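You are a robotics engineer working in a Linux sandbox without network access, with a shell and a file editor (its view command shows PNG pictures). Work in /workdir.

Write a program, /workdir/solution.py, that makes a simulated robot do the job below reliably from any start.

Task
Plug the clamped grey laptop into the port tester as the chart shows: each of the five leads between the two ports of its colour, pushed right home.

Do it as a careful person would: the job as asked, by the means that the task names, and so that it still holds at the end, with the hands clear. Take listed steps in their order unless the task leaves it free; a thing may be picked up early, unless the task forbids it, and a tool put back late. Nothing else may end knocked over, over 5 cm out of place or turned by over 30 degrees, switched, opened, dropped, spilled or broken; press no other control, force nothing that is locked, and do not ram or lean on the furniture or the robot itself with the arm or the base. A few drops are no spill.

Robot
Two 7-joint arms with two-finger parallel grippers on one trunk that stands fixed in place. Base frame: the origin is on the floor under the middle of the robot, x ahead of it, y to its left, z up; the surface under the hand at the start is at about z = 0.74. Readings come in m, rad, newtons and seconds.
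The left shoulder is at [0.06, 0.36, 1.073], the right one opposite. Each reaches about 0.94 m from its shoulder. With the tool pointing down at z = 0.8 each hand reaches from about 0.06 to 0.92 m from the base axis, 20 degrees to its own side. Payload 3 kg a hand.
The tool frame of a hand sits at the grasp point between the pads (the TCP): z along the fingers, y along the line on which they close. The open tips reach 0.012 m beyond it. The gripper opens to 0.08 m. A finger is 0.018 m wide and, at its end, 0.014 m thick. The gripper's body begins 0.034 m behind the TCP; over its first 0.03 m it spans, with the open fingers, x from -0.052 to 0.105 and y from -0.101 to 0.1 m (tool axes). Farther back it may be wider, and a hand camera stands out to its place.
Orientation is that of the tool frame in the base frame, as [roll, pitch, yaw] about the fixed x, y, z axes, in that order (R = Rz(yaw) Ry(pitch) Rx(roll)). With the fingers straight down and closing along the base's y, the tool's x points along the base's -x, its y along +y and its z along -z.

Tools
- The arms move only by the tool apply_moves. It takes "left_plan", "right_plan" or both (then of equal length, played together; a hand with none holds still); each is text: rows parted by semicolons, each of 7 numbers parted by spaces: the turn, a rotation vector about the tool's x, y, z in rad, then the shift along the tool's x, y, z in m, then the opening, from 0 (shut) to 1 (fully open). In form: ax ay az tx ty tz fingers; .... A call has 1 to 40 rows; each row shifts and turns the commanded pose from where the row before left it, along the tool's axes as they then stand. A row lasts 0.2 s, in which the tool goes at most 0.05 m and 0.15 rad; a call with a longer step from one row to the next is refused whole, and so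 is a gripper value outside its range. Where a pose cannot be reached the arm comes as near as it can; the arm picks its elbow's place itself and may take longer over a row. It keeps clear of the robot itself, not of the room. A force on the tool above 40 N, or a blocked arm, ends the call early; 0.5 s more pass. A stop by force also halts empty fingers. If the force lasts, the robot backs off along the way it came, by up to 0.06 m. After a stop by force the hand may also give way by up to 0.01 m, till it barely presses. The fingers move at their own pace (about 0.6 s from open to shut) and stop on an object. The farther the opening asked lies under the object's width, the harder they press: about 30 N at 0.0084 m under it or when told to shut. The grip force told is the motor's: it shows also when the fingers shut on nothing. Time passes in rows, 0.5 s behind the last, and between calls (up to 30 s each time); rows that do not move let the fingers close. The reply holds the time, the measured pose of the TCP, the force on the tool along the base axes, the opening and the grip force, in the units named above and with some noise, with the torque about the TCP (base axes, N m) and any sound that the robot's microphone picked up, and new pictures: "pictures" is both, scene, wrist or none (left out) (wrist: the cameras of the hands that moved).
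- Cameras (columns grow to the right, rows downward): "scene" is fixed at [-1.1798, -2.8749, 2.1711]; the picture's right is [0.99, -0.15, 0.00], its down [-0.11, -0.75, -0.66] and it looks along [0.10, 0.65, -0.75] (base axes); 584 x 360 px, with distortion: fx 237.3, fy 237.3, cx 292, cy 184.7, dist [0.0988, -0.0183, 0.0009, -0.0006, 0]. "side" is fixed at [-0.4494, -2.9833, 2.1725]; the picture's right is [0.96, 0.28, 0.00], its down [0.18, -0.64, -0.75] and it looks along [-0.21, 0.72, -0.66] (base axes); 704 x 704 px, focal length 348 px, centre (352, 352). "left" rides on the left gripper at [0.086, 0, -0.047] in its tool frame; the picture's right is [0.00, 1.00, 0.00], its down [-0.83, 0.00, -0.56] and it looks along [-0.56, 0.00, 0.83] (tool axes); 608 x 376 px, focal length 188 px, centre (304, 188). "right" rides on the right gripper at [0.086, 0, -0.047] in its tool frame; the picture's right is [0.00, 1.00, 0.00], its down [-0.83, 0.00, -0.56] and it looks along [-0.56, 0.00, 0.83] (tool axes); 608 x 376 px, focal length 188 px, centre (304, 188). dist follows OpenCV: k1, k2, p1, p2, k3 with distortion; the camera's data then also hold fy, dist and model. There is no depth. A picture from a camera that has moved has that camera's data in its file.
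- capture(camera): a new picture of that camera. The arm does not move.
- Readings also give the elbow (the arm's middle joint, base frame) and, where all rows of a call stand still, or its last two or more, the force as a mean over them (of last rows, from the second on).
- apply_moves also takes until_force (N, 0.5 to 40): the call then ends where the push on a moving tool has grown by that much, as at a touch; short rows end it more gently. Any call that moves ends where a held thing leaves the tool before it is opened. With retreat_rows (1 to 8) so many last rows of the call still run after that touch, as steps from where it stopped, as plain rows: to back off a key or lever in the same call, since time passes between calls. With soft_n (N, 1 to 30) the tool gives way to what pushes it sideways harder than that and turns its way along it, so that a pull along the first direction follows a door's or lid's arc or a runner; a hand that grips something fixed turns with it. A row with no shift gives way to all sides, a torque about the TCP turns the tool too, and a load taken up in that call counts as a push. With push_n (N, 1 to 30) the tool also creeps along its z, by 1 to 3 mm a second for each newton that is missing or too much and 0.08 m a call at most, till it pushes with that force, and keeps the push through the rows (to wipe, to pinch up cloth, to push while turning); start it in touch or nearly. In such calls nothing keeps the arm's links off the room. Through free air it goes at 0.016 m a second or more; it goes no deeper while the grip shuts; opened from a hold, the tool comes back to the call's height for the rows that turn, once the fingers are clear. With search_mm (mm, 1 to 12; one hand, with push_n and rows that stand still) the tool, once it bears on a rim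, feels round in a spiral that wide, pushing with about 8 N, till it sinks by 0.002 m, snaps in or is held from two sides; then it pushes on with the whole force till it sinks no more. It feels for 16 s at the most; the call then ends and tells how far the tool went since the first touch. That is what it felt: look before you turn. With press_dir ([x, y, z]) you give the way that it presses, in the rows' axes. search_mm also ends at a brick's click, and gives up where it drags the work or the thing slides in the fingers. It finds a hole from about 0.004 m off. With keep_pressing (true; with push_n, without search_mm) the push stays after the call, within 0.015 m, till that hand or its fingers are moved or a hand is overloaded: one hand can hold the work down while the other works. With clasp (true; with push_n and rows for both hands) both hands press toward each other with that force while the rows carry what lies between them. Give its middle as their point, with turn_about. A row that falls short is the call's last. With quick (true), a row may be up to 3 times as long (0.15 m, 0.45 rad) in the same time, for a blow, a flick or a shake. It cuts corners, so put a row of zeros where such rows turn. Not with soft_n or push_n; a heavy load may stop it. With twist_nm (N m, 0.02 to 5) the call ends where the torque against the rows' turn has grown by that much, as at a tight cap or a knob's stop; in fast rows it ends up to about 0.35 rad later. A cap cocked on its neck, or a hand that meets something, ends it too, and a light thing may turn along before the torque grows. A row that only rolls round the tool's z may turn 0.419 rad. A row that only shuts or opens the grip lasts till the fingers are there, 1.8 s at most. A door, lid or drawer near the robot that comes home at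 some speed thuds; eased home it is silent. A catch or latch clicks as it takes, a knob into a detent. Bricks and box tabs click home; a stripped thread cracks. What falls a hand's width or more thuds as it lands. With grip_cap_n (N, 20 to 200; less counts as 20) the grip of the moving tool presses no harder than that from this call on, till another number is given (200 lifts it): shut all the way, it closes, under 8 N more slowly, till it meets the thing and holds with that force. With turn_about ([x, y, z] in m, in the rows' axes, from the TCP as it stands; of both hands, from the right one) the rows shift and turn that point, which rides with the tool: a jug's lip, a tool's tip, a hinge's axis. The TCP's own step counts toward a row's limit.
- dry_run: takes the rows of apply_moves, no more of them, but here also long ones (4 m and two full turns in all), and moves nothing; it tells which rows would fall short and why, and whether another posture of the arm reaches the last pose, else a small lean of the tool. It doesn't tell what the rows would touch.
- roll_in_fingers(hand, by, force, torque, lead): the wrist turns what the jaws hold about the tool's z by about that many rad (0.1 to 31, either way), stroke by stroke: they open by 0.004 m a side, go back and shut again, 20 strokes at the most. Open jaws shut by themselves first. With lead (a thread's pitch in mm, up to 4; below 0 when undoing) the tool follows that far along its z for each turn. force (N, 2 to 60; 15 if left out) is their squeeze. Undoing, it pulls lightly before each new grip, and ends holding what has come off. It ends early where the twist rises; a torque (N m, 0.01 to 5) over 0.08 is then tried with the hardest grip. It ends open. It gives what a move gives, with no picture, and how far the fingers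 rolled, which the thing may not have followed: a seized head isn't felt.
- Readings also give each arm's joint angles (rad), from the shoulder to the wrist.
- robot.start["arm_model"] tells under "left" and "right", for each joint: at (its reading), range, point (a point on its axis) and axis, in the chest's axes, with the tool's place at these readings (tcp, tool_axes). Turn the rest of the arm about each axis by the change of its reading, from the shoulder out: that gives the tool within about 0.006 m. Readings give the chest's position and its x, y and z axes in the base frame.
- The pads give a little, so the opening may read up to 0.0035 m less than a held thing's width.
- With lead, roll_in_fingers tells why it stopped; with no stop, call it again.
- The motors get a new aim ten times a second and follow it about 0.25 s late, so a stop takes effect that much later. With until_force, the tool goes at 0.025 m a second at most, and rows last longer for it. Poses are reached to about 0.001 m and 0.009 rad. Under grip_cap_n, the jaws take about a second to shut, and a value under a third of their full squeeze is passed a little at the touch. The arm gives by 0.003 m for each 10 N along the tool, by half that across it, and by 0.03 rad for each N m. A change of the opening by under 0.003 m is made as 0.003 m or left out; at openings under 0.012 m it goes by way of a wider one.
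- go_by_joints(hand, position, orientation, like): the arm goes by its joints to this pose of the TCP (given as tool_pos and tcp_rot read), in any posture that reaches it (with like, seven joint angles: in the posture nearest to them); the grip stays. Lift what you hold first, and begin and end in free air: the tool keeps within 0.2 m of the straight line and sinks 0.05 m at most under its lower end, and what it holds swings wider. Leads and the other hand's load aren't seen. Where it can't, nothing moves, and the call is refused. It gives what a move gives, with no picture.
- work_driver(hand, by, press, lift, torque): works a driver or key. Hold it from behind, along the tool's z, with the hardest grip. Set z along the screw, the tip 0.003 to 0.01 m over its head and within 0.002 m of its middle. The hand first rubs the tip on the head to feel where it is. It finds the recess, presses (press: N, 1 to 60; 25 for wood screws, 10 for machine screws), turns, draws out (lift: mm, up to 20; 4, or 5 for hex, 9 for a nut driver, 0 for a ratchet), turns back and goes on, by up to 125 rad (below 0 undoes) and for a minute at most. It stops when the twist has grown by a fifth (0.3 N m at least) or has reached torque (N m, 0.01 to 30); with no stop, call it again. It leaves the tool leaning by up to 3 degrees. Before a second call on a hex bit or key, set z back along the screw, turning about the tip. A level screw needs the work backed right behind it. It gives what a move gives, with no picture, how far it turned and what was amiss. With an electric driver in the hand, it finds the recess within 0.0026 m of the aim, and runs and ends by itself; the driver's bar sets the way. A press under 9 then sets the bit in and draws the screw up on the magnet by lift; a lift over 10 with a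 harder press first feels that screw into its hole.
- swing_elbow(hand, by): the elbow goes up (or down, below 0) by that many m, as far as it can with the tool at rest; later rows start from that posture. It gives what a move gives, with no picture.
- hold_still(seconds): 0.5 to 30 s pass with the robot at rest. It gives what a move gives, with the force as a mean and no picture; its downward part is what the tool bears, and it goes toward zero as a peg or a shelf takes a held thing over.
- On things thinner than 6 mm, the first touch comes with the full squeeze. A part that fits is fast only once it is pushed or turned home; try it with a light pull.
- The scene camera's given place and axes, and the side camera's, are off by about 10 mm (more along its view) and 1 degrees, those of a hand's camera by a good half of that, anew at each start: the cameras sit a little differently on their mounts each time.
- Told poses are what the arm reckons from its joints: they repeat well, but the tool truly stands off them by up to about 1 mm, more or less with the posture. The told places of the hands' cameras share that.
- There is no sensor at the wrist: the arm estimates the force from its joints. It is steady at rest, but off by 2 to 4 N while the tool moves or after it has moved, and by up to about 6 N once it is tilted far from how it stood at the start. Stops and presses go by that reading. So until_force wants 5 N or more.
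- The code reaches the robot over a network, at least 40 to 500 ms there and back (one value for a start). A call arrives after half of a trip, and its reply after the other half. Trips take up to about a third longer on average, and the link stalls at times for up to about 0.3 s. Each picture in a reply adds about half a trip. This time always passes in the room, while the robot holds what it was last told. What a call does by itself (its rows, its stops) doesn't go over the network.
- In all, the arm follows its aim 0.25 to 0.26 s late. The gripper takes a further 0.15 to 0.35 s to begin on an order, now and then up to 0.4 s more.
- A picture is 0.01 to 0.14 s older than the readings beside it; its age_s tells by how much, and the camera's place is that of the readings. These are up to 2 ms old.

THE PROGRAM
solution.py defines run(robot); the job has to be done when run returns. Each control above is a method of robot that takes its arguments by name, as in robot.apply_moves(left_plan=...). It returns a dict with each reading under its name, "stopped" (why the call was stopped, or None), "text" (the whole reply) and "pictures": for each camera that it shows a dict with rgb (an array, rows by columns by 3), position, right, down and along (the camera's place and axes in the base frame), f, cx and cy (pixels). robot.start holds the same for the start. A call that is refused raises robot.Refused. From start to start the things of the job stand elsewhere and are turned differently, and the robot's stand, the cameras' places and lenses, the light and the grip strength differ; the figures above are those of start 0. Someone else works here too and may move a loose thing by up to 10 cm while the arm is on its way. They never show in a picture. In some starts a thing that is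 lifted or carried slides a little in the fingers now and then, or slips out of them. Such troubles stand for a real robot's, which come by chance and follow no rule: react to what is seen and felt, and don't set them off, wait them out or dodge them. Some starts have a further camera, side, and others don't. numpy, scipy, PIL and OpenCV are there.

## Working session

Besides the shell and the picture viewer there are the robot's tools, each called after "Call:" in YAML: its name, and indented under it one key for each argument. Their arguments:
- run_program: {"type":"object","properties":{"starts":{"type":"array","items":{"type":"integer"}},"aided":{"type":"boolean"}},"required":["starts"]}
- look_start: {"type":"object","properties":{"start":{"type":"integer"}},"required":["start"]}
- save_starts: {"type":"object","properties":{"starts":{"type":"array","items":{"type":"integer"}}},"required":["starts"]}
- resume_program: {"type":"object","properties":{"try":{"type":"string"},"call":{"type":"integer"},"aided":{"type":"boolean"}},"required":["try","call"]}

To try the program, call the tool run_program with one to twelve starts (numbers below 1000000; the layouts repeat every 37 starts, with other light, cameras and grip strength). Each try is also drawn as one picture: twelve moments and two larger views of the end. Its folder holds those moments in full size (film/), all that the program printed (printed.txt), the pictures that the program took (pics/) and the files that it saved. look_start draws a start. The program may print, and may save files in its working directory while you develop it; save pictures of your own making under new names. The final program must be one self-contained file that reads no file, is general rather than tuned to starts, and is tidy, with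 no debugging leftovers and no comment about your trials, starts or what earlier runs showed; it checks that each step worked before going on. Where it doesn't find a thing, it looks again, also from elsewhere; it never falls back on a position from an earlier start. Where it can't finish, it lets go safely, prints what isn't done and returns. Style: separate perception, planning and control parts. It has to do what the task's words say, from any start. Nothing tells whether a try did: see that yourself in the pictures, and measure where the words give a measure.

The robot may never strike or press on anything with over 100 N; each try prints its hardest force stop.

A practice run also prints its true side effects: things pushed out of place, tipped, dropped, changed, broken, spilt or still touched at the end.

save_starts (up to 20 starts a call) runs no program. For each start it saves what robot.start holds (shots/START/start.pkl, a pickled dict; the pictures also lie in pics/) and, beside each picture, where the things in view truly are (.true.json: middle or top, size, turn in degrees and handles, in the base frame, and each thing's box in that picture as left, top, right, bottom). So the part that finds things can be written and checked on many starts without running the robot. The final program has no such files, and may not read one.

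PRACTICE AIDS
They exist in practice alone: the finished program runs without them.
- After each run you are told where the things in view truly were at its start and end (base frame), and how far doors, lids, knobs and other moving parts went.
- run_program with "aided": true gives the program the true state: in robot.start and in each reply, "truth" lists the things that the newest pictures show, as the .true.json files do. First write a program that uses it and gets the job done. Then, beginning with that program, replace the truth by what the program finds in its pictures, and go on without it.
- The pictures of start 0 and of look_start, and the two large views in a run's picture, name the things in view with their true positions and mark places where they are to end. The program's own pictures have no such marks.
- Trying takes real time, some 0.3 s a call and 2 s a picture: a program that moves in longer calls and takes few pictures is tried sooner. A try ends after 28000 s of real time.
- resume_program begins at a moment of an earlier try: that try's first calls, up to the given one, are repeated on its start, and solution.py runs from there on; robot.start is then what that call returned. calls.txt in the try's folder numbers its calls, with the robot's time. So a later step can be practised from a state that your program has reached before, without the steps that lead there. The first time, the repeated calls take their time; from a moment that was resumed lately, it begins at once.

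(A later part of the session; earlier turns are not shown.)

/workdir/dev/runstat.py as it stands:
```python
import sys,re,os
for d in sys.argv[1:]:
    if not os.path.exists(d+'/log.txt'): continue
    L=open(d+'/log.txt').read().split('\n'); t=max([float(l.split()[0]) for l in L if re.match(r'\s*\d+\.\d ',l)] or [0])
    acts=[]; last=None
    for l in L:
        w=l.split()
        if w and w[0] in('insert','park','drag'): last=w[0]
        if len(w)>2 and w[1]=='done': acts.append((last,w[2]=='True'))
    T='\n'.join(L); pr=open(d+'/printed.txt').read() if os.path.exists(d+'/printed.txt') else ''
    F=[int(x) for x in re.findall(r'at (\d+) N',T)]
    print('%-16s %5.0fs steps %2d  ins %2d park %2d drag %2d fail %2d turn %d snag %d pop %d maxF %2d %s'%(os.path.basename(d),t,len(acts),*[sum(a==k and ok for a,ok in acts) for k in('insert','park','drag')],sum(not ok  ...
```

View /workdir/view/a.png

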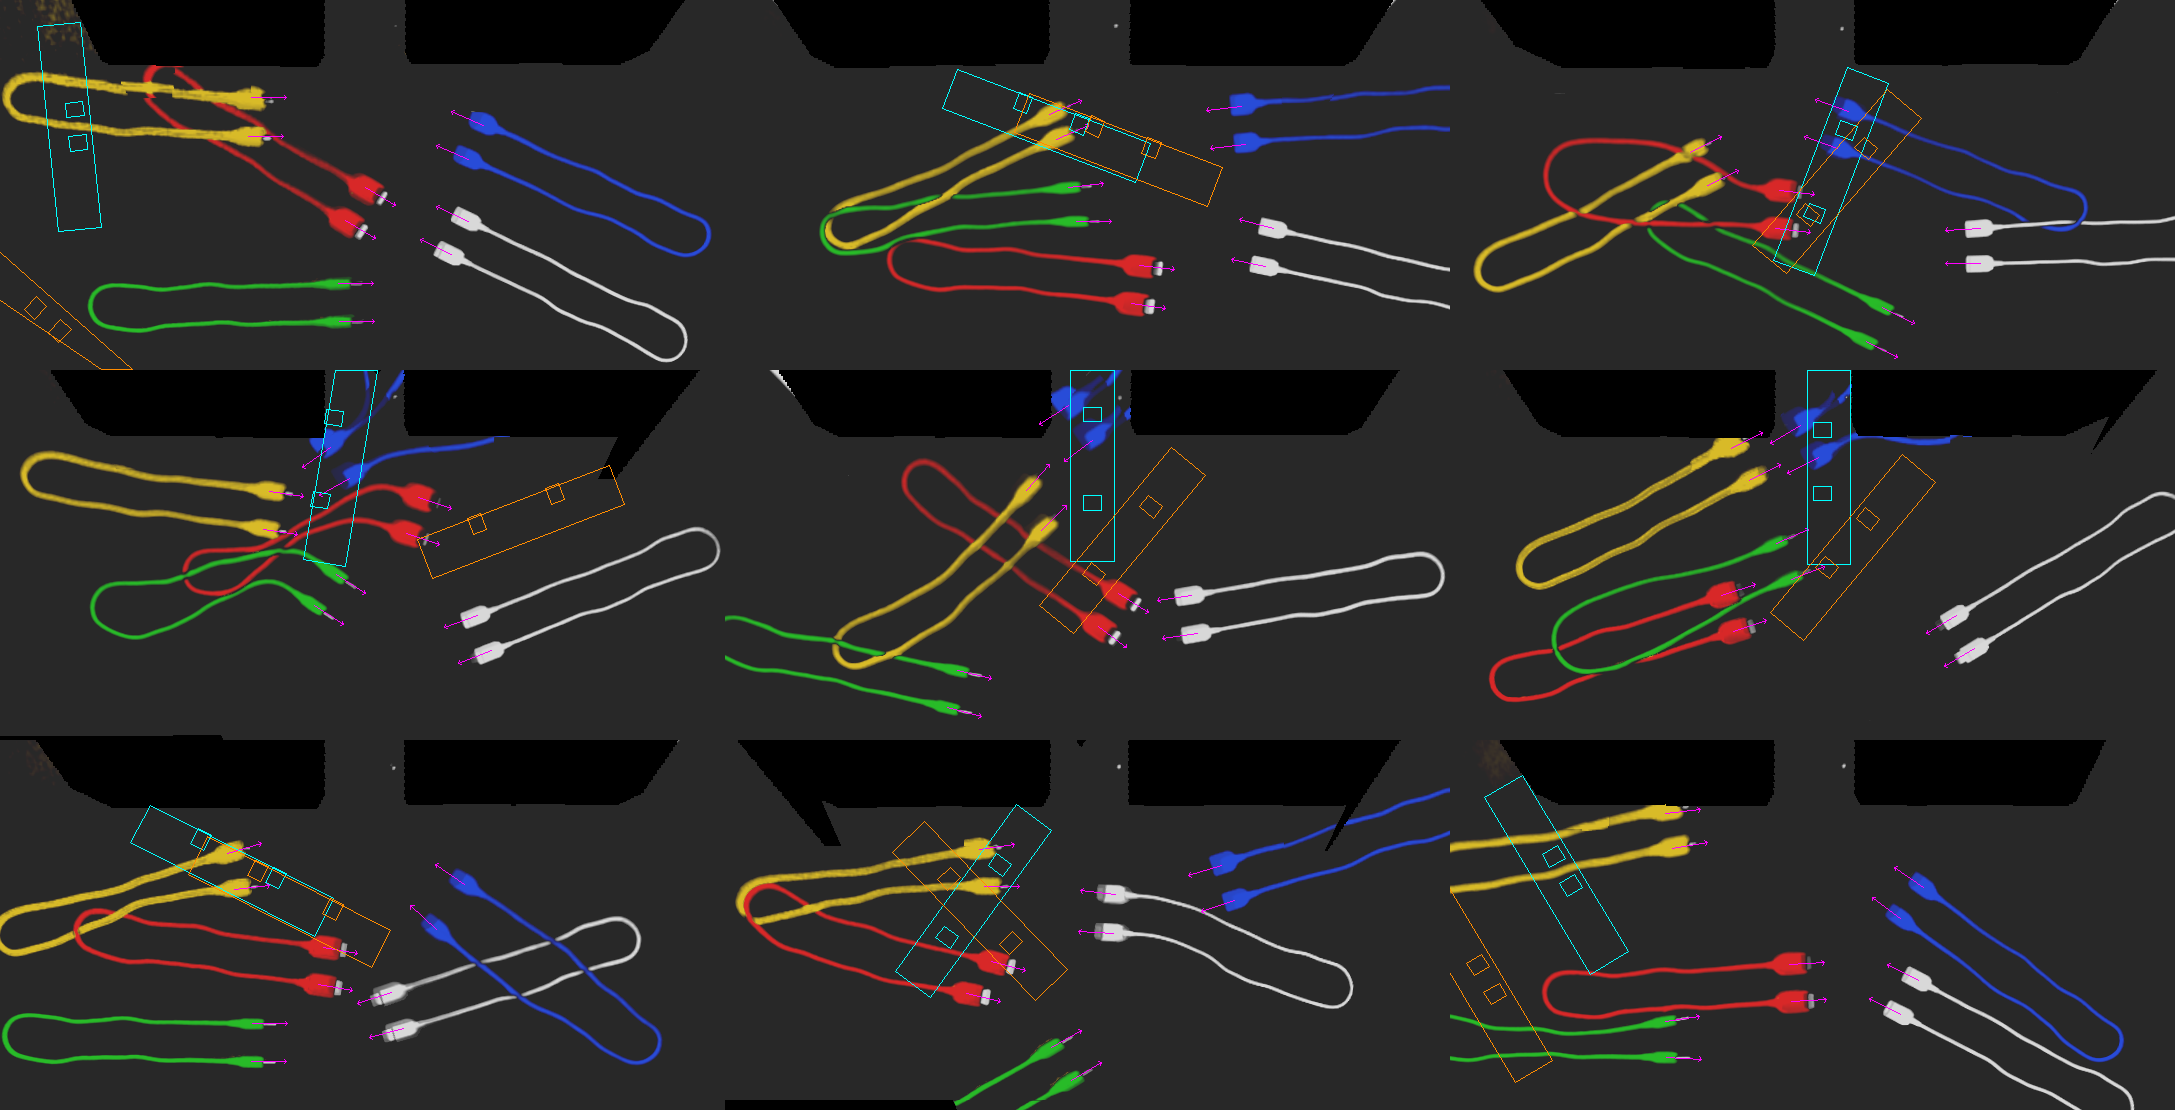

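Call:
run_program:
  starts: [4,10,26,32,13,12,7,18,9,14,19,21]
  aided: true

```text
start 4: the program ran to its end; ended at 1409 s after 594 calls; force stops 0; side effects: none; picture: runs/024_start4/film.png
truly, at the start (base frame, m): yellow power lead middle [0.559, 0.262, 0.743]; yellow power plug middle [0.551, 0.119, 0.745], turned 147.0 degrees; yellow power plug middle [0.519, 0.14, 0.745], turned 147.0 degrees; blue network lead middle [0.487, -0.092, 0.744]; blue network plug middle [0.575, 0.021, 0.747], turned -27.0 degrees; blue network plug middle [0.542, 0.039, 0.747], turned -31.0 degrees; red screen lead middle [0.46, 0.25, 0.743]; red screen plug middle [0.46, 0.11, 0.745], turned 172.0 degrees; red screen plug middle [0.422, 0.115, 0.745], turned 172.0 degrees; white data lead middle [0.475, -0.164, 0.744]; white data plug middle [0.454, -0.028, 0.745], turned 18.0 degrees; white data plug middle [0.415, -0.034, 0.745], turned 16.0 degrees; green sound lead middle [0.387, 0.285, 0.742]; green sound plug middle [0.376, 0.143, 0.745], turned 168.0 degrees; green sound plug middle [0.339, 0.15, 0.745], turned 168.0 degrees; port test chart middle [0.835, -0.131, 0.873], turned -91.0 degrees
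truly, at the end (base frame, m): yellow power lead middle [0.536, 0.141, 0.774]; yellow power plug middle [0.614, 0.31, 0.792], turned -90.0 degrees; yellow power plug middle [0.613, -0.037, 0.792], turned -92.0 degrees; blue network lead middle [0.534, 0.098, 0.768]; blue network plug middle [0.616, 0.004, 0.792], turned -89.0 degrees; blue network plug middle [0.616, 0.268, 0.792], turned -89.0 degrees; red screen lead middle [0.526, 0.032, 0.776]; red screen plug middle [0.613, 0.226, 0.792], turned -90.0 degrees; red screen plug middle [0.614, -0.164, 0.792], turned -90.0 degrees; white data lead middle [0.561, 0.031, 0.777]; white data plug middle [0.613, -0.08, 0.792], turned -90.0 degrees; white data plug middle [0.613, 0.183, 0.792], turned -86.0 degrees; green sound lead middle [0.499, 0.01, 0.765]; green sound plug middle [0.617, 0.142, 0.792], turned -90.0 degrees; green sound plug middle [0.617, -0.122, 0.792], turned -90.0 degrees

start 10: the program ran to its end; ended at 597 s after 284 calls; force stops 0; side effects: none; picture: runs/024_start10/film.png
truly, at the start (base frame, m): yellow power lead middle [0.605, 0.137, 0.743]; yellow power plug middle [0.686, 0.02, 0.745], turned -153.0 degrees; yellow power plug middle [0.651, 0.005, 0.745], turned -153.0 degrees; blue network lead middle [0.581, -0.279, 0.745]; blue network plug middle [0.682, -0.171, 0.747], turned -28.0 degrees; blue network plug middle [0.641, -0.156, 0.747], turned -44.0 degrees; red screen lead middle [0.518, 0.166, 0.743]; red screen plug middle [0.575, 0.036, 0.745], turned -167.0 degrees; red screen plug middle [0.538, 0.03, 0.745], turned -173.0 degrees; white data lead middle [0.582, -0.205, 0.743]; white data plug middle [0.586, -0.062, 0.745], turned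 10.0 degrees; white data plug middle [0.549, -0.071, 0.745], turned 0.0 degrees; green sound lead middle [0.478, 0.062, 0.742]; green sound plug middle [0.478, -0.084, 0.745], turned 159.0 degrees; green sound plug middle [0.442, -0.07, 0.745], turned 159.0 degrees
truly, at the end (base frame, m): yellow power lead middle [0.618, 0.044, 0.765]; yellow power plug middle [0.714, 0.21, 0.792], turned -89.0 degrees; yellow power plug middle [0.713, -0.137, 0.792], turned -92.0 degrees; blue network lead middle [0.597, 0.036, 0.762]; blue network plug middle [0.716, -0.096, 0.792], turned -90.0 degrees; blue network plug middle [0.716, 0.168, 0.792], turned -89.0 degrees; red screen lead middle [0.626, -0.069, 0.776]; red screen plug middle [0.713, 0.126, 0.792], turned -89.0 degrees; red screen plug middle [0.714, -0.264, 0.792], turned -90.0 degrees; white data lead middle [0.595, -0.054, 0.763]; white data plug middle [0.713, -0.18, 0.792], turned -91.0 degrees; white data plug middle [0.713, 0.084, 0.792], turned -90.0 degrees; green sound lead middle [0.597, -0.097, 0.765]; green sound plug middle [0.717, 0.042, 0.792], turned -90.0 degrees; green sound plug middle [0.717, -0.222, 0.792], turned -90.0 degrees

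start 26: the program ran to its end; ended at 1446 s after 635 calls; force stops 0; side effects: none; picture: runs/024_start26/film.png
truly, at the start (base frame, m): yellow power lead middle [0.668, 0.208, 0.743]; yellow power plug middle [0.666, 0.067, 0.745], turned 171.0 degrees; yellow power plug middle [0.628, 0.073, 0.745], turned 171.0 degrees; blue network lead middle [0.741, -0.107, 0.794]; blue network plug middle [0.711, 0.008, 0.747], turned 32.0 degrees; blue network plug middle [0.679, -0.012, 0.748], turned 32.0 degrees; red screen lead middle [0.617, 0.052, 0.743]; red screen plug middle [0.66, -0.082, 0.745], turned 161.0 degrees; red screen plug middle [0.624, -0.069, 0.745], turned 161.0 degrees; white data lead middle [0.575, -0.276, 0.743]; white data plug middle [0.541, -0.14, 0.745], turned 22.0 degrees; white data plug middle [0.506, -0.154, 0.745], turned 22.0 degrees; green sound lead middle [0.566, 0.142, 0.744]; green sound plug middle [0.583, 0.001, 0.745], turned 145.0 degrees; green sound plug middle [0.552, 0.022, 0.745], turned 145.0 degrees
truly, at the end (base frame, m): yellow power lead middle [0.62, 0.013, 0.772]; yellow power plug middle [0.713, 0.209, 0.792], turned -87.0 degrees; yellow power plug middle [0.714, -0.138, 0.792], turned -90.0 degrees; blue network lead middle [0.605, 0.003, 0.764]; blue network plug middle [0.716, -0.096, 0.792], turned -90.0 degrees; blue network plug middle [0.716, 0.168, 0.792], turned -89.0 degrees; red screen lead middle [0.687, -0.05, 0.796]; red screen plug middle [0.713, 0.126, 0.792], turned 92.0 degrees; red screen plug middle [0.713, -0.262, 0.792], turned -94.0 degrees; white data lead middle [0.595, -0.049, 0.769]; white data plug middle [0.713, -0.18, 0.793], turned -90.0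 degrees; white data plug middle [0.713, 0.084, 0.792], turned -90.0 degrees; green sound lead middle [0.609, -0.084, 0.765]; green sound plug middle [0.717, 0.042, 0.792], turned -90.0 degrees; green sound plug middle [0.717, -0.222, 0.792], turned -90.0 degrees

start 32: the program ran to its end; ended at 1624 s after 678 calls; force stops 1, the hardest at 40 N; side effects: none; picture: runs/024_start32/film.png
truly, at the start (base frame, m): yellow power lead middle [0.457, 0.131, 0.746]; yellow power plug middle [0.567, 0.034, 0.746], turned -132.0 degrees; yellow power plug middle [0.527, 0.018, 0.747], turned -136.0 degrees; blue network lead middle [0.723, -0.083, 0.806]; blue network plug middle [0.649, -0.009, 0.747], turned 34.0 degrees; blue network plug middle [0.617, -0.03, 0.747], turned 34.0 degrees; red screen lead middle [0.525, 0.067, 0.743]; red screen plug middle [0.463, -0.058, 0.745], turned 147.0 degrees; red screen plug middle [0.431, -0.038, 0.745], turned 145.0 degrees; white data lead middle [0.466, -0.27, 0.743]; white data plug middle [0.461, -0.13, 0.745], turned 10.0 degrees; green sound lead middle [0.398, 0.246, 0.743]; port test chart middle [0.847, -0.225, 0.873], turned -90.0 degrees
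truly, at the end (base frame, m): yellow power lead middle [0.516, 0.034, 0.763]; yellow power plug middle [0.614, 0.21, 0.792], turned -89.0 degrees; yellow power plug middle [0.614, -0.138, 0.792], turned -91.0 degrees; blue network lead middle [0.531, 0.023, 0.776]; blue network plug middle [0.616, 0.168, 0.792], turned -89.0 degrees; blue network plug middle [0.615, -0.095, 0.792], turned 88.0 degrees; red screen lead middle [0.536, -0.065, 0.775]; red screen plug middle [0.612, -0.263, 0.793], turned -92.0 degrees; red screen plug middle [0.613, 0.125, 0.792], turned -89.0 degrees; white data lead middle [0.496, -0.048, 0.76]; white data plug middle [0.613, -0.18, 0.792], turned -92.0 degrees; white data plug middle [0.613, 0.084, 0.791], turned -89.0 degrees; green sound lead middle [0.518, -0.08, 0.768]; green sound plug middle [0.617, -0.222, 0.792], turned -90.0 degrees; green sound plug middle [0.617, 0.042, 0.792], turned -90.0 degrees
The left arm keeps its posture: it found no way there; nothing moved

start 13: the program ran to its end; ended at 988 s after 429 calls; force stops 0; side effects: none; picture: runs/024_start13/film.png
truly, at the start (base frame, m): yellow power lead middle [0.581, 0.169, 0.743]; yellow power plug middle [0.662, 0.053, 0.745], turned -153.0 degrees; yellow power plug middle [0.628, 0.036, 0.745], turned -153.0 degrees; blue network lead middle [0.694, -0.125, 0.794]; blue network plug middle [0.683, -0.014, 0.747], turned 29.0 degrees; blue network plug middle [0.65, -0.032, 0.747], turned 29.0 degrees; red screen lead middle [0.452, 0.191, 0.743]; red screen plug middle [0.513, 0.065, 0.745], turned -162.0 degrees; red screen plug middle [0.476, 0.053, 0.745], turned -162.0 degrees; white data lead middle [0.547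, -0.3, 0.743]; white data plug middle [0.492, -0.171, 0.745], turned 31.0 degrees; white data plug middle [0.459, -0.19, 0.745], turned 31.0 degrees; green sound lead middle [0.494, 0.133, 0.744]; green sound plug middle [0.564, 0.011, 0.745], turned -157.0 degrees; green sound plug middle [0.529, -0.004, 0.745], turned -157.0 degrees; port test chart middle [0.885, -0.235, 0.873], turned -91.0 degrees
truly, at the end (base frame, m): yellow power lead middle [0.567, 0.018, 0.77]; yellow power plug middle [0.664, 0.21, 0.792], turned -90.0 degrees; yellow power plug middle [0.664, -0.138, 0.792], turned -90.0 degrees; blue network lead middle [0.556, 0.014, 0.759]; blue network plug middle [0.666, -0.096, 0.792], turned -90.0 degrees; blue network plug middle [0.666, 0.168, 0.791], turned -88.0 degrees; red screen lead middle [0.577, -0.069, 0.778]; red screen plug middle [0.663, 0.126, 0.792], turned -89.0 degrees; red screen plug middle [0.663, -0.263, 0.792], turned -91.0 degrees; white data lead middle [0.544, -0.051, 0.766]; white data plug middle [0.663, -0.179, 0.792], turned -91.0 degrees; white data plug middle [0.663, 0.084, 0.792], turned -89.0 degrees; green sound lead middle [0.554, -0.063, 0.765]; green sound plug middle [0.667, 0.042, 0.792], turned -90.0 degrees; green sound plug middle [0.667, -0.221, 0.792], turned -91.0 degrees

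start 12: the program ran to its end; ended at 2955 s after 1252 calls; force stops 0; side effects: none; picture: runs/024_start12/film.png
truly, at the start (base frame, m): yellow power lead middle [0.686, 0.209, 0.743]; yellow power plug middle [0.728, 0.075, 0.745], turned -170.0 degrees; yellow power plug middle [0.69, 0.069, 0.745], turned -170.0 degrees; blue network lead middle [0.718, -0.194, 0.743]; blue network plug middle [0.74, -0.051, 0.747], turned 21.0 degrees; blue network plug middle [0.704, -0.064, 0.747], turned 21.0 degrees; red screen lead middle [0.621, 0.241, 0.743]; red screen plug middle [0.645, 0.102, 0.745], turned -178.0 degrees; red screen plug middle [0.607, 0.101, 0.745], turned -178.0 degrees; white data lead middle [0.607, -0.116, 0.743]; white data plug middle [0.632, 0.022, 0.745], turned -2.0 degrees; white data plug middle [0.594, 0.024, 0.745], turned -2.0 degrees; green sound lead middle [0.542, 0.23, 0.742]; green sound plug middle [0.573, 0.091, 0.745], turned -175.0 degrees; green sound plug middle [0.535, 0.087, 0.745], turned -175.0 degrees
truly, at the end (base frame, m): yellow power lead middle [0.69, 0.146, 0.77]; yellow power plug middle [0.764, 0.31, 0.792], turned -90.0 degrees; yellow power plug middle [0.763, -0.038, 0.792], turned -91.0 degrees; blue network lead middle [0.651, 0.131, 0.764]; blue network plug middle [0.766, 0.004, 0.792], turned -89.0 degrees; blue network plug middle [0.766, 0.267, 0.792], turned -88.0 degrees; red screen lead middle [0.685, 0.034, 0.772]; red screen plug middle [0.763, 0.225, 0.792], turned -88.0 degrees; red screen plug middle [0.763, -0.163, 0.791], turned 86.0 degrees; white data lead middle [0.652, 0.052, 0.766]; white data plug middle [0.763, 0.184, 0.792], turned 90.0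 degrees; white data plug middle [0.763, -0.08, 0.792], turned -90.0 degrees; green sound lead middle [0.647, 0.003, 0.769]; green sound plug middle [0.767, 0.142, 0.792], turned -90.0 degrees; green sound plug middle [0.767, -0.122, 0.792], turned -90.0 degrees
The left arm keeps its posture: it found no way there; nothing moved
The left arm keeps its posture: it found no way there; nothing moved

start 7: the program ran to its end; ended at 960 s after 394 calls; force stops 0; side effects: none; picture: runs/024_start7/film.png
truly, at the start (base frame, m): yellow power lead middle [0.572, 0.288, 0.743]; yellow power plug middle [0.625, 0.157, 0.745], turned -164.0 degrees; yellow power plug middle [0.59, 0.15, 0.746], turned -174.0 degrees; blue network lead middle [0.487, -0.179, 0.745]; blue network plug middle [0.592, -0.079, 0.747], turned -31.0 degrees; blue network plug middle [0.548, -0.051, 0.747], turned -41.0 degrees; red screen lead middle [0.533, 0.202, 0.743]; red screen plug middle [0.531, 0.062, 0.745], turned 172.0 degrees; red screen plug middle [0.493, 0.067, 0.745], turned 172.0 degrees; white data lead middle [0.509, -0.145, 0.743]; white data plug middle [0.484, -0.006, 0.745], turned 18.0 degrees; white data plug middle [0.448, -0.018, 0.745], turned 16.0 degrees; green sound lead middle [0.438, 0.275, 0.742]; green sound plug middle [0.455, 0.133, 0.745], turned 179.0 degrees; green sound plug middle [0.417, 0.134, 0.745], turned 179.0 degrees; port test chart middle [0.894, -0.174, 0.873], turned -91.0 degrees
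truly, at the end (base frame, m): yellow power lead middle [0.571, 0.088, 0.766]; yellow power plug middle [0.664, 0.26, 0.792], turned -90.0 degrees; yellow power plug middle [0.663, -0.088, 0.791], turned -90.0 degrees; blue network lead middle [0.545, 0.087, 0.764]; blue network plug middle [0.666, -0.046, 0.792], turned -92.0 degrees; blue network plug middle [0.666, 0.218, 0.792], turned -90.0 degrees; red screen lead middle [0.615, -0.026, 0.793]; red screen plug middle [0.663, 0.176, 0.792], turned -89.0 degrees; red screen plug middle [0.663, -0.214, 0.793], turned -90.0 degrees; white data lead middle [0.545, 0.004, 0.765]; white data plug middle [0.663, -0.13, 0.792], turned -91.0 degrees; white data plug middle [0.663, 0.134, 0.792], turned -90.0 degrees; green sound lead middle [0.546, -0.04, 0.767]; green sound plug middle [0.667, 0.092, 0.792], turned -90.0 degrees; green sound plug middle [0.667, -0.172, 0.792], turned -90.0 degrees

start 18: the program ran to its end; ended at 929 s after 440 calls; force stops 0; side effects: none; picture: runs/024_start18/film.png
truly, at the start (base frame, m): yellow power lead middle [0.772, 0.175, 0.786]; yellow power plug middle [0.71, 0.064, 0.745], turned 143.0 degrees; yellow power plug middle [0.68, 0.087, 0.745], turned 143.0 degrees; blue network lead middle [0.747, -0.194, 0.743]; blue network plug middle [0.701, -0.059, 0.747], turned 26.0 degrees; blue network plug middle [0.667, -0.076, 0.747], turned 26.0 degrees; red screen lead middle [0.625, 0.301, 0.743]; red screen plug middle [0.646, 0.162, 0.745], turned -179.0 degrees; red screen plug middle [0.608, 0.161, 0.745], turned -179.0 degrees; white data lead middle [0.517, -0.049, 0.743]; white data plug middle [0.579, 0.078, 0.745], turned -18.0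 degrees; white data plug middle [0.543, 0.089, 0.745], turned -18.0 degrees; green sound lead middle [0.52, 0.311, 0.742]; green sound plug middle [0.532, 0.168, 0.745], turned 177.0 degrees; green sound plug middle [0.494, 0.17, 0.745], turned 177.0 degrees
truly, at the end (base frame, m): yellow power lead middle [0.661, 0.187, 0.764]; yellow power plug middle [0.764, 0.36, 0.792], turned -88.0 degrees; yellow power plug middle [0.763, 0.013, 0.791], turned -92.0 degrees; blue network lead middle [0.649, 0.167, 0.765]; blue network plug middle [0.766, 0.055, 0.792], turned -92.0 degrees; blue network plug middle [0.766, 0.317, 0.792], turned -88.0 degrees; red screen lead middle [0.681, 0.079, 0.773]; red screen plug middle [0.763, 0.276, 0.792], turned 91.0 degrees; red screen plug middle [0.762, -0.113, 0.792], turned -92.0 degrees; white data lead middle [0.643, 0.104, 0.771]; white data plug middle [0.763, -0.03, 0.791], turned -90.0 degrees; white data plug middle [0.763, 0.234, 0.792], turned -90.0 degrees; green sound lead middle [0.654, 0.047, 0.762]; green sound plug middle [0.767, 0.192, 0.792], turned -90.0 degrees; green sound plug middle [0.767, -0.072, 0.792], turned -90.0 degrees

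start 9: the program ran to its end; ended at 1257 s after 549 calls; force stops 11, the hardest at 64 N; side effects: none; picture: runs/024_start9/film.png
truly, at the start (base frame, m): yellow power lead middle [0.687, 0.237, 0.743]; yellow power plug middle [0.685, 0.096, 0.745], turned 143.0 degrees; yellow power plug middle [0.654, 0.119, 0.745], turned 143.0 degrees; blue network lead middle [0.658, -0.283, 0.743]; blue network plug middle [0.635, -0.143, 0.747], turned 17.0 degrees; blue network plug middle [0.599, -0.154, 0.747], turned 17.0 degrees; red screen lead middle [0.612, 0.079, 0.743]; red screen plug middle [0.625, -0.063, 0.745], turned 156.0 degrees; red screen plug middle [0.591, -0.048, 0.745], turned 156.0 degrees; white data lead middle [0.465, -0.209, 0.743]; white data plug middle [0.518, -0.079, 0.745], turned -15.0 degrees; white data plug middle [0.482, -0.069, 0.745], turned -14.0 degrees; green sound lead middle [0.415, 0.224, 0.742]; green sound plug middle [0.475, 0.094, 0.745], turned -162.0 degrees; green sound plug middle [0.439, 0.083, 0.745], turned -162.0 degrees
truly, at the end (base frame, m): yellow power lead middle [0.686, 0.044, 0.78]; yellow power plug middle [0.714, 0.21, 0.792], turned 53.0 degrees; yellow power plug middle [0.71, -0.138, 0.792], turned -91.0 degrees; blue network lead middle [0.604, 0.002, 0.769]; blue network plug middle [0.715, -0.095, 0.792], turned -92.0 degrees; blue network plug middle [0.716, 0.168, 0.792], turned -89.0 degrees; red screen lead middle [0.632, -0.071, 0.767]; red screen plug middle [0.713, 0.126, 0.792], turned -90.0 degrees; red screen plug middle [0.713, -0.264, 0.792], turned -91.0 degrees; white data lead middle [0.594, -0.048, 0.766]; white data plug middle [0.713,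 -0.18, 0.792], turned -90.0 degrees; white data plug middle [0.713, 0.084, 0.792], turned -89.0 degrees; green sound lead middle [0.594, -0.089, 0.769]; green sound plug middle [0.717, 0.042, 0.792], turned -90.0 degrees; green sound plug middle [0.717, -0.222, 0.792], turned 5.0 degrees

start 14: the program ran to its end; ended at 909 s after 395 calls; force stops 0; side effects: none; picture: runs/024_start14/film.png
truly, at the start (base frame, m): yellow power lead middle [0.58, 0.276, 0.744]; yellow power plug middle [0.587, 0.136, 0.746], turned 175.0 degrees; yellow power plug middle [0.549, 0.138, 0.746], turned 177.0 degrees; blue network lead middle [0.487, -0.217, 0.743]; blue network plug middle [0.56, -0.095, 0.747], turned -23.0 degrees; blue network plug middle [0.525, -0.08, 0.747], turned -23.0 degrees; red screen lead middle [0.554, 0.15, 0.743]; red screen plug middle [0.497, 0.022, 0.745], turned 149.0 degrees; red screen plug middle [0.465, 0.042, 0.745], turned 147.0 degrees; white data lead middle [0.385, -0.197, 0.743]; white data plug middle [0.464, -0.08, 0.745], turned -26.0 degrees; port test chart middle [0.847, -0.175, 0.873], turned -90.0 degrees; yellow cloth middle [0.566, -0.595, 0.755], its own corners [[0.524, -0.55, 0.741], [0.484, -0.619, 0.748], [0.664, -0.673, 0.741], [0.589, -0.533, 0.741]], 30% lying open
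truly, at the end (base frame, m): yellow power lead middle [0.527, 0.086, 0.769]; yellow power plug middle [0.613, 0.26, 0.792], turned -88.0 degrees; yellow power plug middle [0.613, -0.087, 0.792], turned -91.0 degrees; blue network lead middle [0.558, 0.087, 0.777]; blue network plug middle [0.616, -0.045, 0.792], turned -91.0 degrees; blue network plug middle [0.616, 0.218, 0.792], turned -88.0 degrees; red screen lead middle [0.531, -0.014, 0.773]; red screen plug middle [0.613, 0.176, 0.793], turned -90.0 degrees; red screen plug middle [0.613, -0.213, 0.792], turned -92.0 degrees; white data lead middle [0.517, 0.025, 0.763]; white data plug middle [0.613, -0.129, 0.792], turned -91.0 degrees; white data plug middle [0.613, 0.134, 0.791], turned -90.0 degrees; green sound lead middle [0.522, -0.002, 0.765]; green sound plug middle [0.617, 0.092, 0.792], turned -92.0 degrees; green sound plug middle [0.617, -0.172, 0.792], turned -90.0 degrees

start 19: the program ran to its end; ended at 455 s after 234 calls; force stops 0; side effects: none; picture: runs/024_start19/film.png
truly, at the start (base frame, m): yellow power lead middle [0.5, 0.283, 0.743]; yellow power plug middle [0.572, 0.16, 0.745], turned -155.0 degrees; yellow power plug middle [0.548, 0.153, 0.745], turned -156.0 degrees; blue network lead middle [0.575, -0.171, 0.743]; blue network plug middle [0.58, -0.028, 0.747], turned 6.0 degrees; blue network plug middle [0.542, -0.032, 0.747], turned 6.0 degrees; red screen lead middle [0.417, 0.215, 0.743]; red screen plug middle [0.42, 0.072, 0.745], turned 173.0 degrees; red screen plug middle [0.383, 0.08, 0.745], turned 173.0 degrees; white data lead middle [0.409, -0.192, 0.743]; white data plug middle [0.457, -0.06, 0.745], turned -13.0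 degrees; white data plug middle [0.42, -0.052, 0.745], turned -12.0 degrees; green sound lead middle [0.469, 0.28, 0.744]; green sound plug middle [0.498, 0.143, 0.745], turned -175.0 degrees; green sound plug middle [0.465, 0.135, 0.745], turned -180.0 degrees; port test chart middle [0.847, -0.075, 0.873], turned -90.0 degrees
truly, at the end (base frame, m): yellow power lead middle [0.524, 0.183, 0.765]; yellow power plug middle [0.613, 0.36, 0.792], turned -89.0 degrees; yellow power plug middle [0.614, 0.013, 0.792], turned -91.0 degrees; blue network lead middle [0.509, 0.172, 0.766]; blue network plug middle [0.616, 0.054, 0.792], turned -91.0 degrees; blue network plug middle [0.616, 0.318, 0.792], turned -89.0 degrees; red screen lead middle [0.53, 0.08, 0.77]; red screen plug middle [0.613, 0.276, 0.792], turned -89.0 degrees; red screen plug middle [0.613, -0.113, 0.792], turned -92.0 degrees; white data lead middle [0.494, 0.101, 0.767]; white data plug middle [0.613, -0.03, 0.792], turned -90.0 degrees; white data plug middle [0.613, 0.234, 0.792], turned -90.0 degrees; green sound lead middle [0.503, 0.082, 0.765]; green sound plug middle [0.617, 0.192, 0.792], turned -90.0 degrees; green sound plug middle [0.617, -0.072, 0.792], turned -91.0 degrees

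start 21: the program ran to its end; ended at 709 s after 349 calls; force stops 1, the hardest at 47 N; side effects: none; picture: runs/024_start21/film.png
truly, at the start (base frame, m): yellow power lead middle [0.572, 0.402, 0.743]; yellow power plug middle [0.616, 0.269, 0.745], turned -169.0 degrees; yellow power plug middle [0.579, 0.262, 0.745], turned -169.0 degrees; blue network lead middle [0.441, -0.09, 0.743]; blue network plug middle [0.539, 0.014, 0.747], turned -36.0 degrees; blue network plug middle [0.508, 0.036, 0.747], turned -36.0 degrees; red screen lead middle [0.435, 0.284, 0.743]; red screen plug middle [0.462, 0.146, 0.745], turned -176.0 degrees; red screen plug middle [0.424, 0.143, 0.745], turned -176.0 degrees; white data lead middle [0.363, -0.096, 0.743]; white data plug middle [0.446, 0.018, 0.745], turned -28.0 degrees; white data plug middle [0.413, 0.036, 0.745], turned -28.0 degrees; green sound lead middle [0.383, 0.41, 0.742]; green sound plug middle [0.405, 0.269, 0.745], turned -169.0 degrees; green sound plug middle [0.369, 0.269, 0.745], turned -180.0 degrees
truly, at the end (base frame, m): yellow power lead middle [0.54, 0.17, 0.77]; yellow power plug middle [0.613, 0.36, 0.792], turned -89.0 degrees; yellow power plug middle [0.613, 0.012, 0.791], turned -91.0 degrees; blue network lead middle [0.499, 0.216, 0.767]; blue network plug middle [0.616, 0.055, 0.792], turned -92.0 degrees; blue network plug middle [0.615, 0.319, 0.792], turned -92.0 degrees; red screen lead middle [0.529, 0.08, 0.773]; red screen plug middle [0.613, 0.276, 0.792], turned -89.0 degrees; red screen plug middle [0.613, -0.114, 0.792], turned -91.0 degrees; white data lead middle [0.542, 0.044, 0.808]; white data plug middle [0.613, -0.03,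 0.792], turned -91.0 degrees; white data plug middle [0.613, 0.233, 0.792], turned -86.0 degrees; green sound lead middle [0.553, 0.022, 0.782]; green sound plug middle [0.617, 0.192, 0.792], turned -89.0 degrees; green sound plug middle [0.617, -0.072, 0.792], turned -90.0 degrees
```

```bash
cd /workdir; python3 dev/runstat.py runs/024_*; wc -l dev/src/*
```

```text
024_start10        589s steps 15  ins 10 park  0 drag  5 fail  0 turn 0 snag 0 pop 0 maxF  0 
024_start12       2948s steps 55  ins 11 park  0 drag 16 fail 28 turn 6 snag 7 pop 1 maxF  0 
024_start13        980s steps 20  ins 10 park  1 drag  3 fail  6 turn 0 snag 3 pop 0 maxF  0 
024_start14        901s steps 15  ins 10 park  0 drag  3 fail  2 turn 1 snag 1 pop 0 maxF  0 
024_start18        922s steps 19  ins 10 park  1 drag  5 fail  3 turn 5 snag 2 pop 0 maxF  0 
024_start19        448s steps 11  ins 10 park  0 drag  1 fail  0 turn 0 snag 0 pop 0 maxF  0 
024_start21        702s steps 15  ins 10 park  1 drag  3 fail  1 turn 0 snag 2 pop 0 maxF 47 
024_start26       1438s steps 25  ins 10 park  1 drag  8 fail  6 turn 2 snag 0 pop 0 maxF  0 
024_start32       1617s steps 28  ins 10 park  2 drag  4 fail 12 turn 3 snag 3 pop 0 maxF 40 
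024_start4        1400s steps 23  ins 10 park  1 drag  3 fail  9 turn 6 snag 0 pop 0 maxF  0 
024_start7         950s steps 18  ins 10 park  4 drag  3 fail  1 turn 1 snag 2 pop 0 maxF  0 
024_start9        1248s steps 26  ins 11 park  2 drag  6 fail  7 turn 5 snag 2 pop 1 maxF 64 
  131 dev/src/10_head.py
  249 dev/src/20_view.py
  229 dev/src/30_table.py
  339 dev/src/40_plan.py
  132 dev/src/60_arm.py
  160 dev/src/65_port.py
  285 dev/src/70_job.py
 1525 total
```

```bash
cd /workdir; python3 dev/brief.py runs/024_start9
```

```text
== runs/024_start9
 1 v14 n10 park yel T r [-.072 .147] h-126 y27 t15 c3.8 q0.91 g11.0(p1) OK
 2 v18 n10 inse yel T r [-.193 .135] h-93 y-57 t0 c0.8 q0.97 g11.0 sear! OK
 3 v24 n9 drag yel L l [-.04 .123] h-72 y-20 t15 c3.7 g2.9 OK
 4 v27 n9 inse yel L l [-.088 .185] h-3 y24 t0 c1.1 q0.95 g11.0(p-3) sear! OK
 5 v33 n8 inse blu L l [-.127 -.127] h105 y60 t0 c1.6 q0.97 g14.2 sear! OK
 6 v39 n7 inse blu T r [-.074 -.11] h-36 y-36 t.3 c1.0 q0.97 g14.2 sear(p-2 @-14,-1,-0) <SNAG 15 [3.8 -1.7 -5.4]> <SNAG 9 [5.5 6.6 -2.8]> laid14.2 FAIL <STOP travel at 55 N> <restored right [0.3 0.5 0 1.9 0 1 0.5] False stopped (right passed its limit at 64 N (>
 7 v45 n7 park blu T l [-.083 -.12] h-39 y-30 t.3 c1.8 <STOP travel at 60 N> <hover not reached stop 2 (right passed its limit> FAIL <STOP travel at 50 N> <restored right [0.3 0.5 0 1.9 -0 1.1 0.4] False stopped (right passed its limit at 63 N (>
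 8 v47 n7 inse blu T r [-.083 -.12] h-39 y-30 t.3 c2.7 <hover not reached None> FAIL <STOP travel at 58 N> <restored right [0.3 0.5 0 1.9 0 1 0.4] False stopped (right passed its limit at 62 N (>
 9 v49 n7 drag blu T r [-.083 -.121] h-39 y-44 t0 c2.5 <hover not reached None> FAIL <STOP travel at 57 N> <restored right [0.3 0.5 0 1.9 0.1 1.1 0.4] False stopped (right passed its limit at 55 N (>
10 v51 n7 drag blu T l [-.083 -.121] h-39 y-51 t0 c3.5 <HEARD pop, thud> H3 g0.0(p5) FAIL POP <port yellow 0.0007215> <port red 0.001238> <port white 0> <port green 3.833e-06> <port blue 0.1719> <port red 0.01034> <port white 0.03875> <port green 0>
11 v56 n8 inse yel L l [-.26 -.254] h-54 y-72 t15 c0.9 q0.84 g10.8(p6) sear(p10 @-3,0,-2) TURN sear! OK
12 v69 n7 drag blu T l [-.086 -.117] h-42 y-46 t0 c4.0 g3.1 OK
13 v72 n7 inse blu T r [-.17 -.044] h-18 y-9 t0 c2.6 q0.94 g14.4(p-4) sear(p-4 @-6,1,0) regr(p-2 @-5,2,0) firm! OK
14 v80 n6 park red T r [-.134 -.024] h-150 y39 t0 c3.0 q0.94 H12 H13 H12 FAIL
15 v83 n6 drag red T r [-.134 -.025] h-150 y79 t0 c3.8 g3.1 OK <STOP travel at 42 N> <restored right [0.3 0.4 0.1 1.9 0 1 0.2] False stopped (right passed its limit at 52 N (>
16 v86 n6 inse red T r [-.163 -.067] h-93 y-80 t0 c0.3 <hover not reached None> FAIL
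17 v88 n6 park red T r [-.163 -.067] h-96 y88 t0 c2.6 q0.97 g19.9 OK
18 v92 n6 inse red T r [-.169 -.111] h-87 y-83 t0 c0.3 q0.96 g20.2 sear! OK
22 v104 n3 drag red L l [-.084 -.041] h-63 y-35 t0 c4.0 g2.4 OK
23 v107 n5 inse red L l [-.114 -.015] h-9 y-9 t0 c1.1 q0.98 g20.2(p-3) sear! OK
27 v119 n2 drag whi T l [-.214 -.022] h84 y-120 t0 c6.3 g2.4 OK
28 v122 n4 inse whi L l [-.262 -.1] h51 y51 t0 c0.4 q0.92 g15.8 sear! OK
29 v128 n3 drag whi T l [-.181 -.061] h-30 y-38 t0 c3.1 g2.4 OK
30 v131 n3 inse whi T r [-.242 -.041] h-66 y-66 t0 c0.1 q0.92 g15.8 sear! OK
31 v137 n2 inse gre L l [-.25 .121] h-72 y-72 t0 c0.4 q0.98 g8.9 sear(p0 @-6,0,1) regr(p0 @-6,0,1) firm! OK
32 v145 n1 inse gre T r [-.289 .108] h-87 y-51 t0 c0.9 q0.97 g8.9 sear(p13 @-9,1,-6) regr(p13 @-9,1,-6) firm(p12 @-9,1,-4) behi(p12 @-9,1,-6) rock(p12 @-9,1,-4) rock(p5 @-7,1,-2) rock(p3 @-4,1,-2) rock(p3 @-4,1,-2) TURN sear(p0 @-3,1,-0) regr(p0 @-3,1,-0) firm! OK
```

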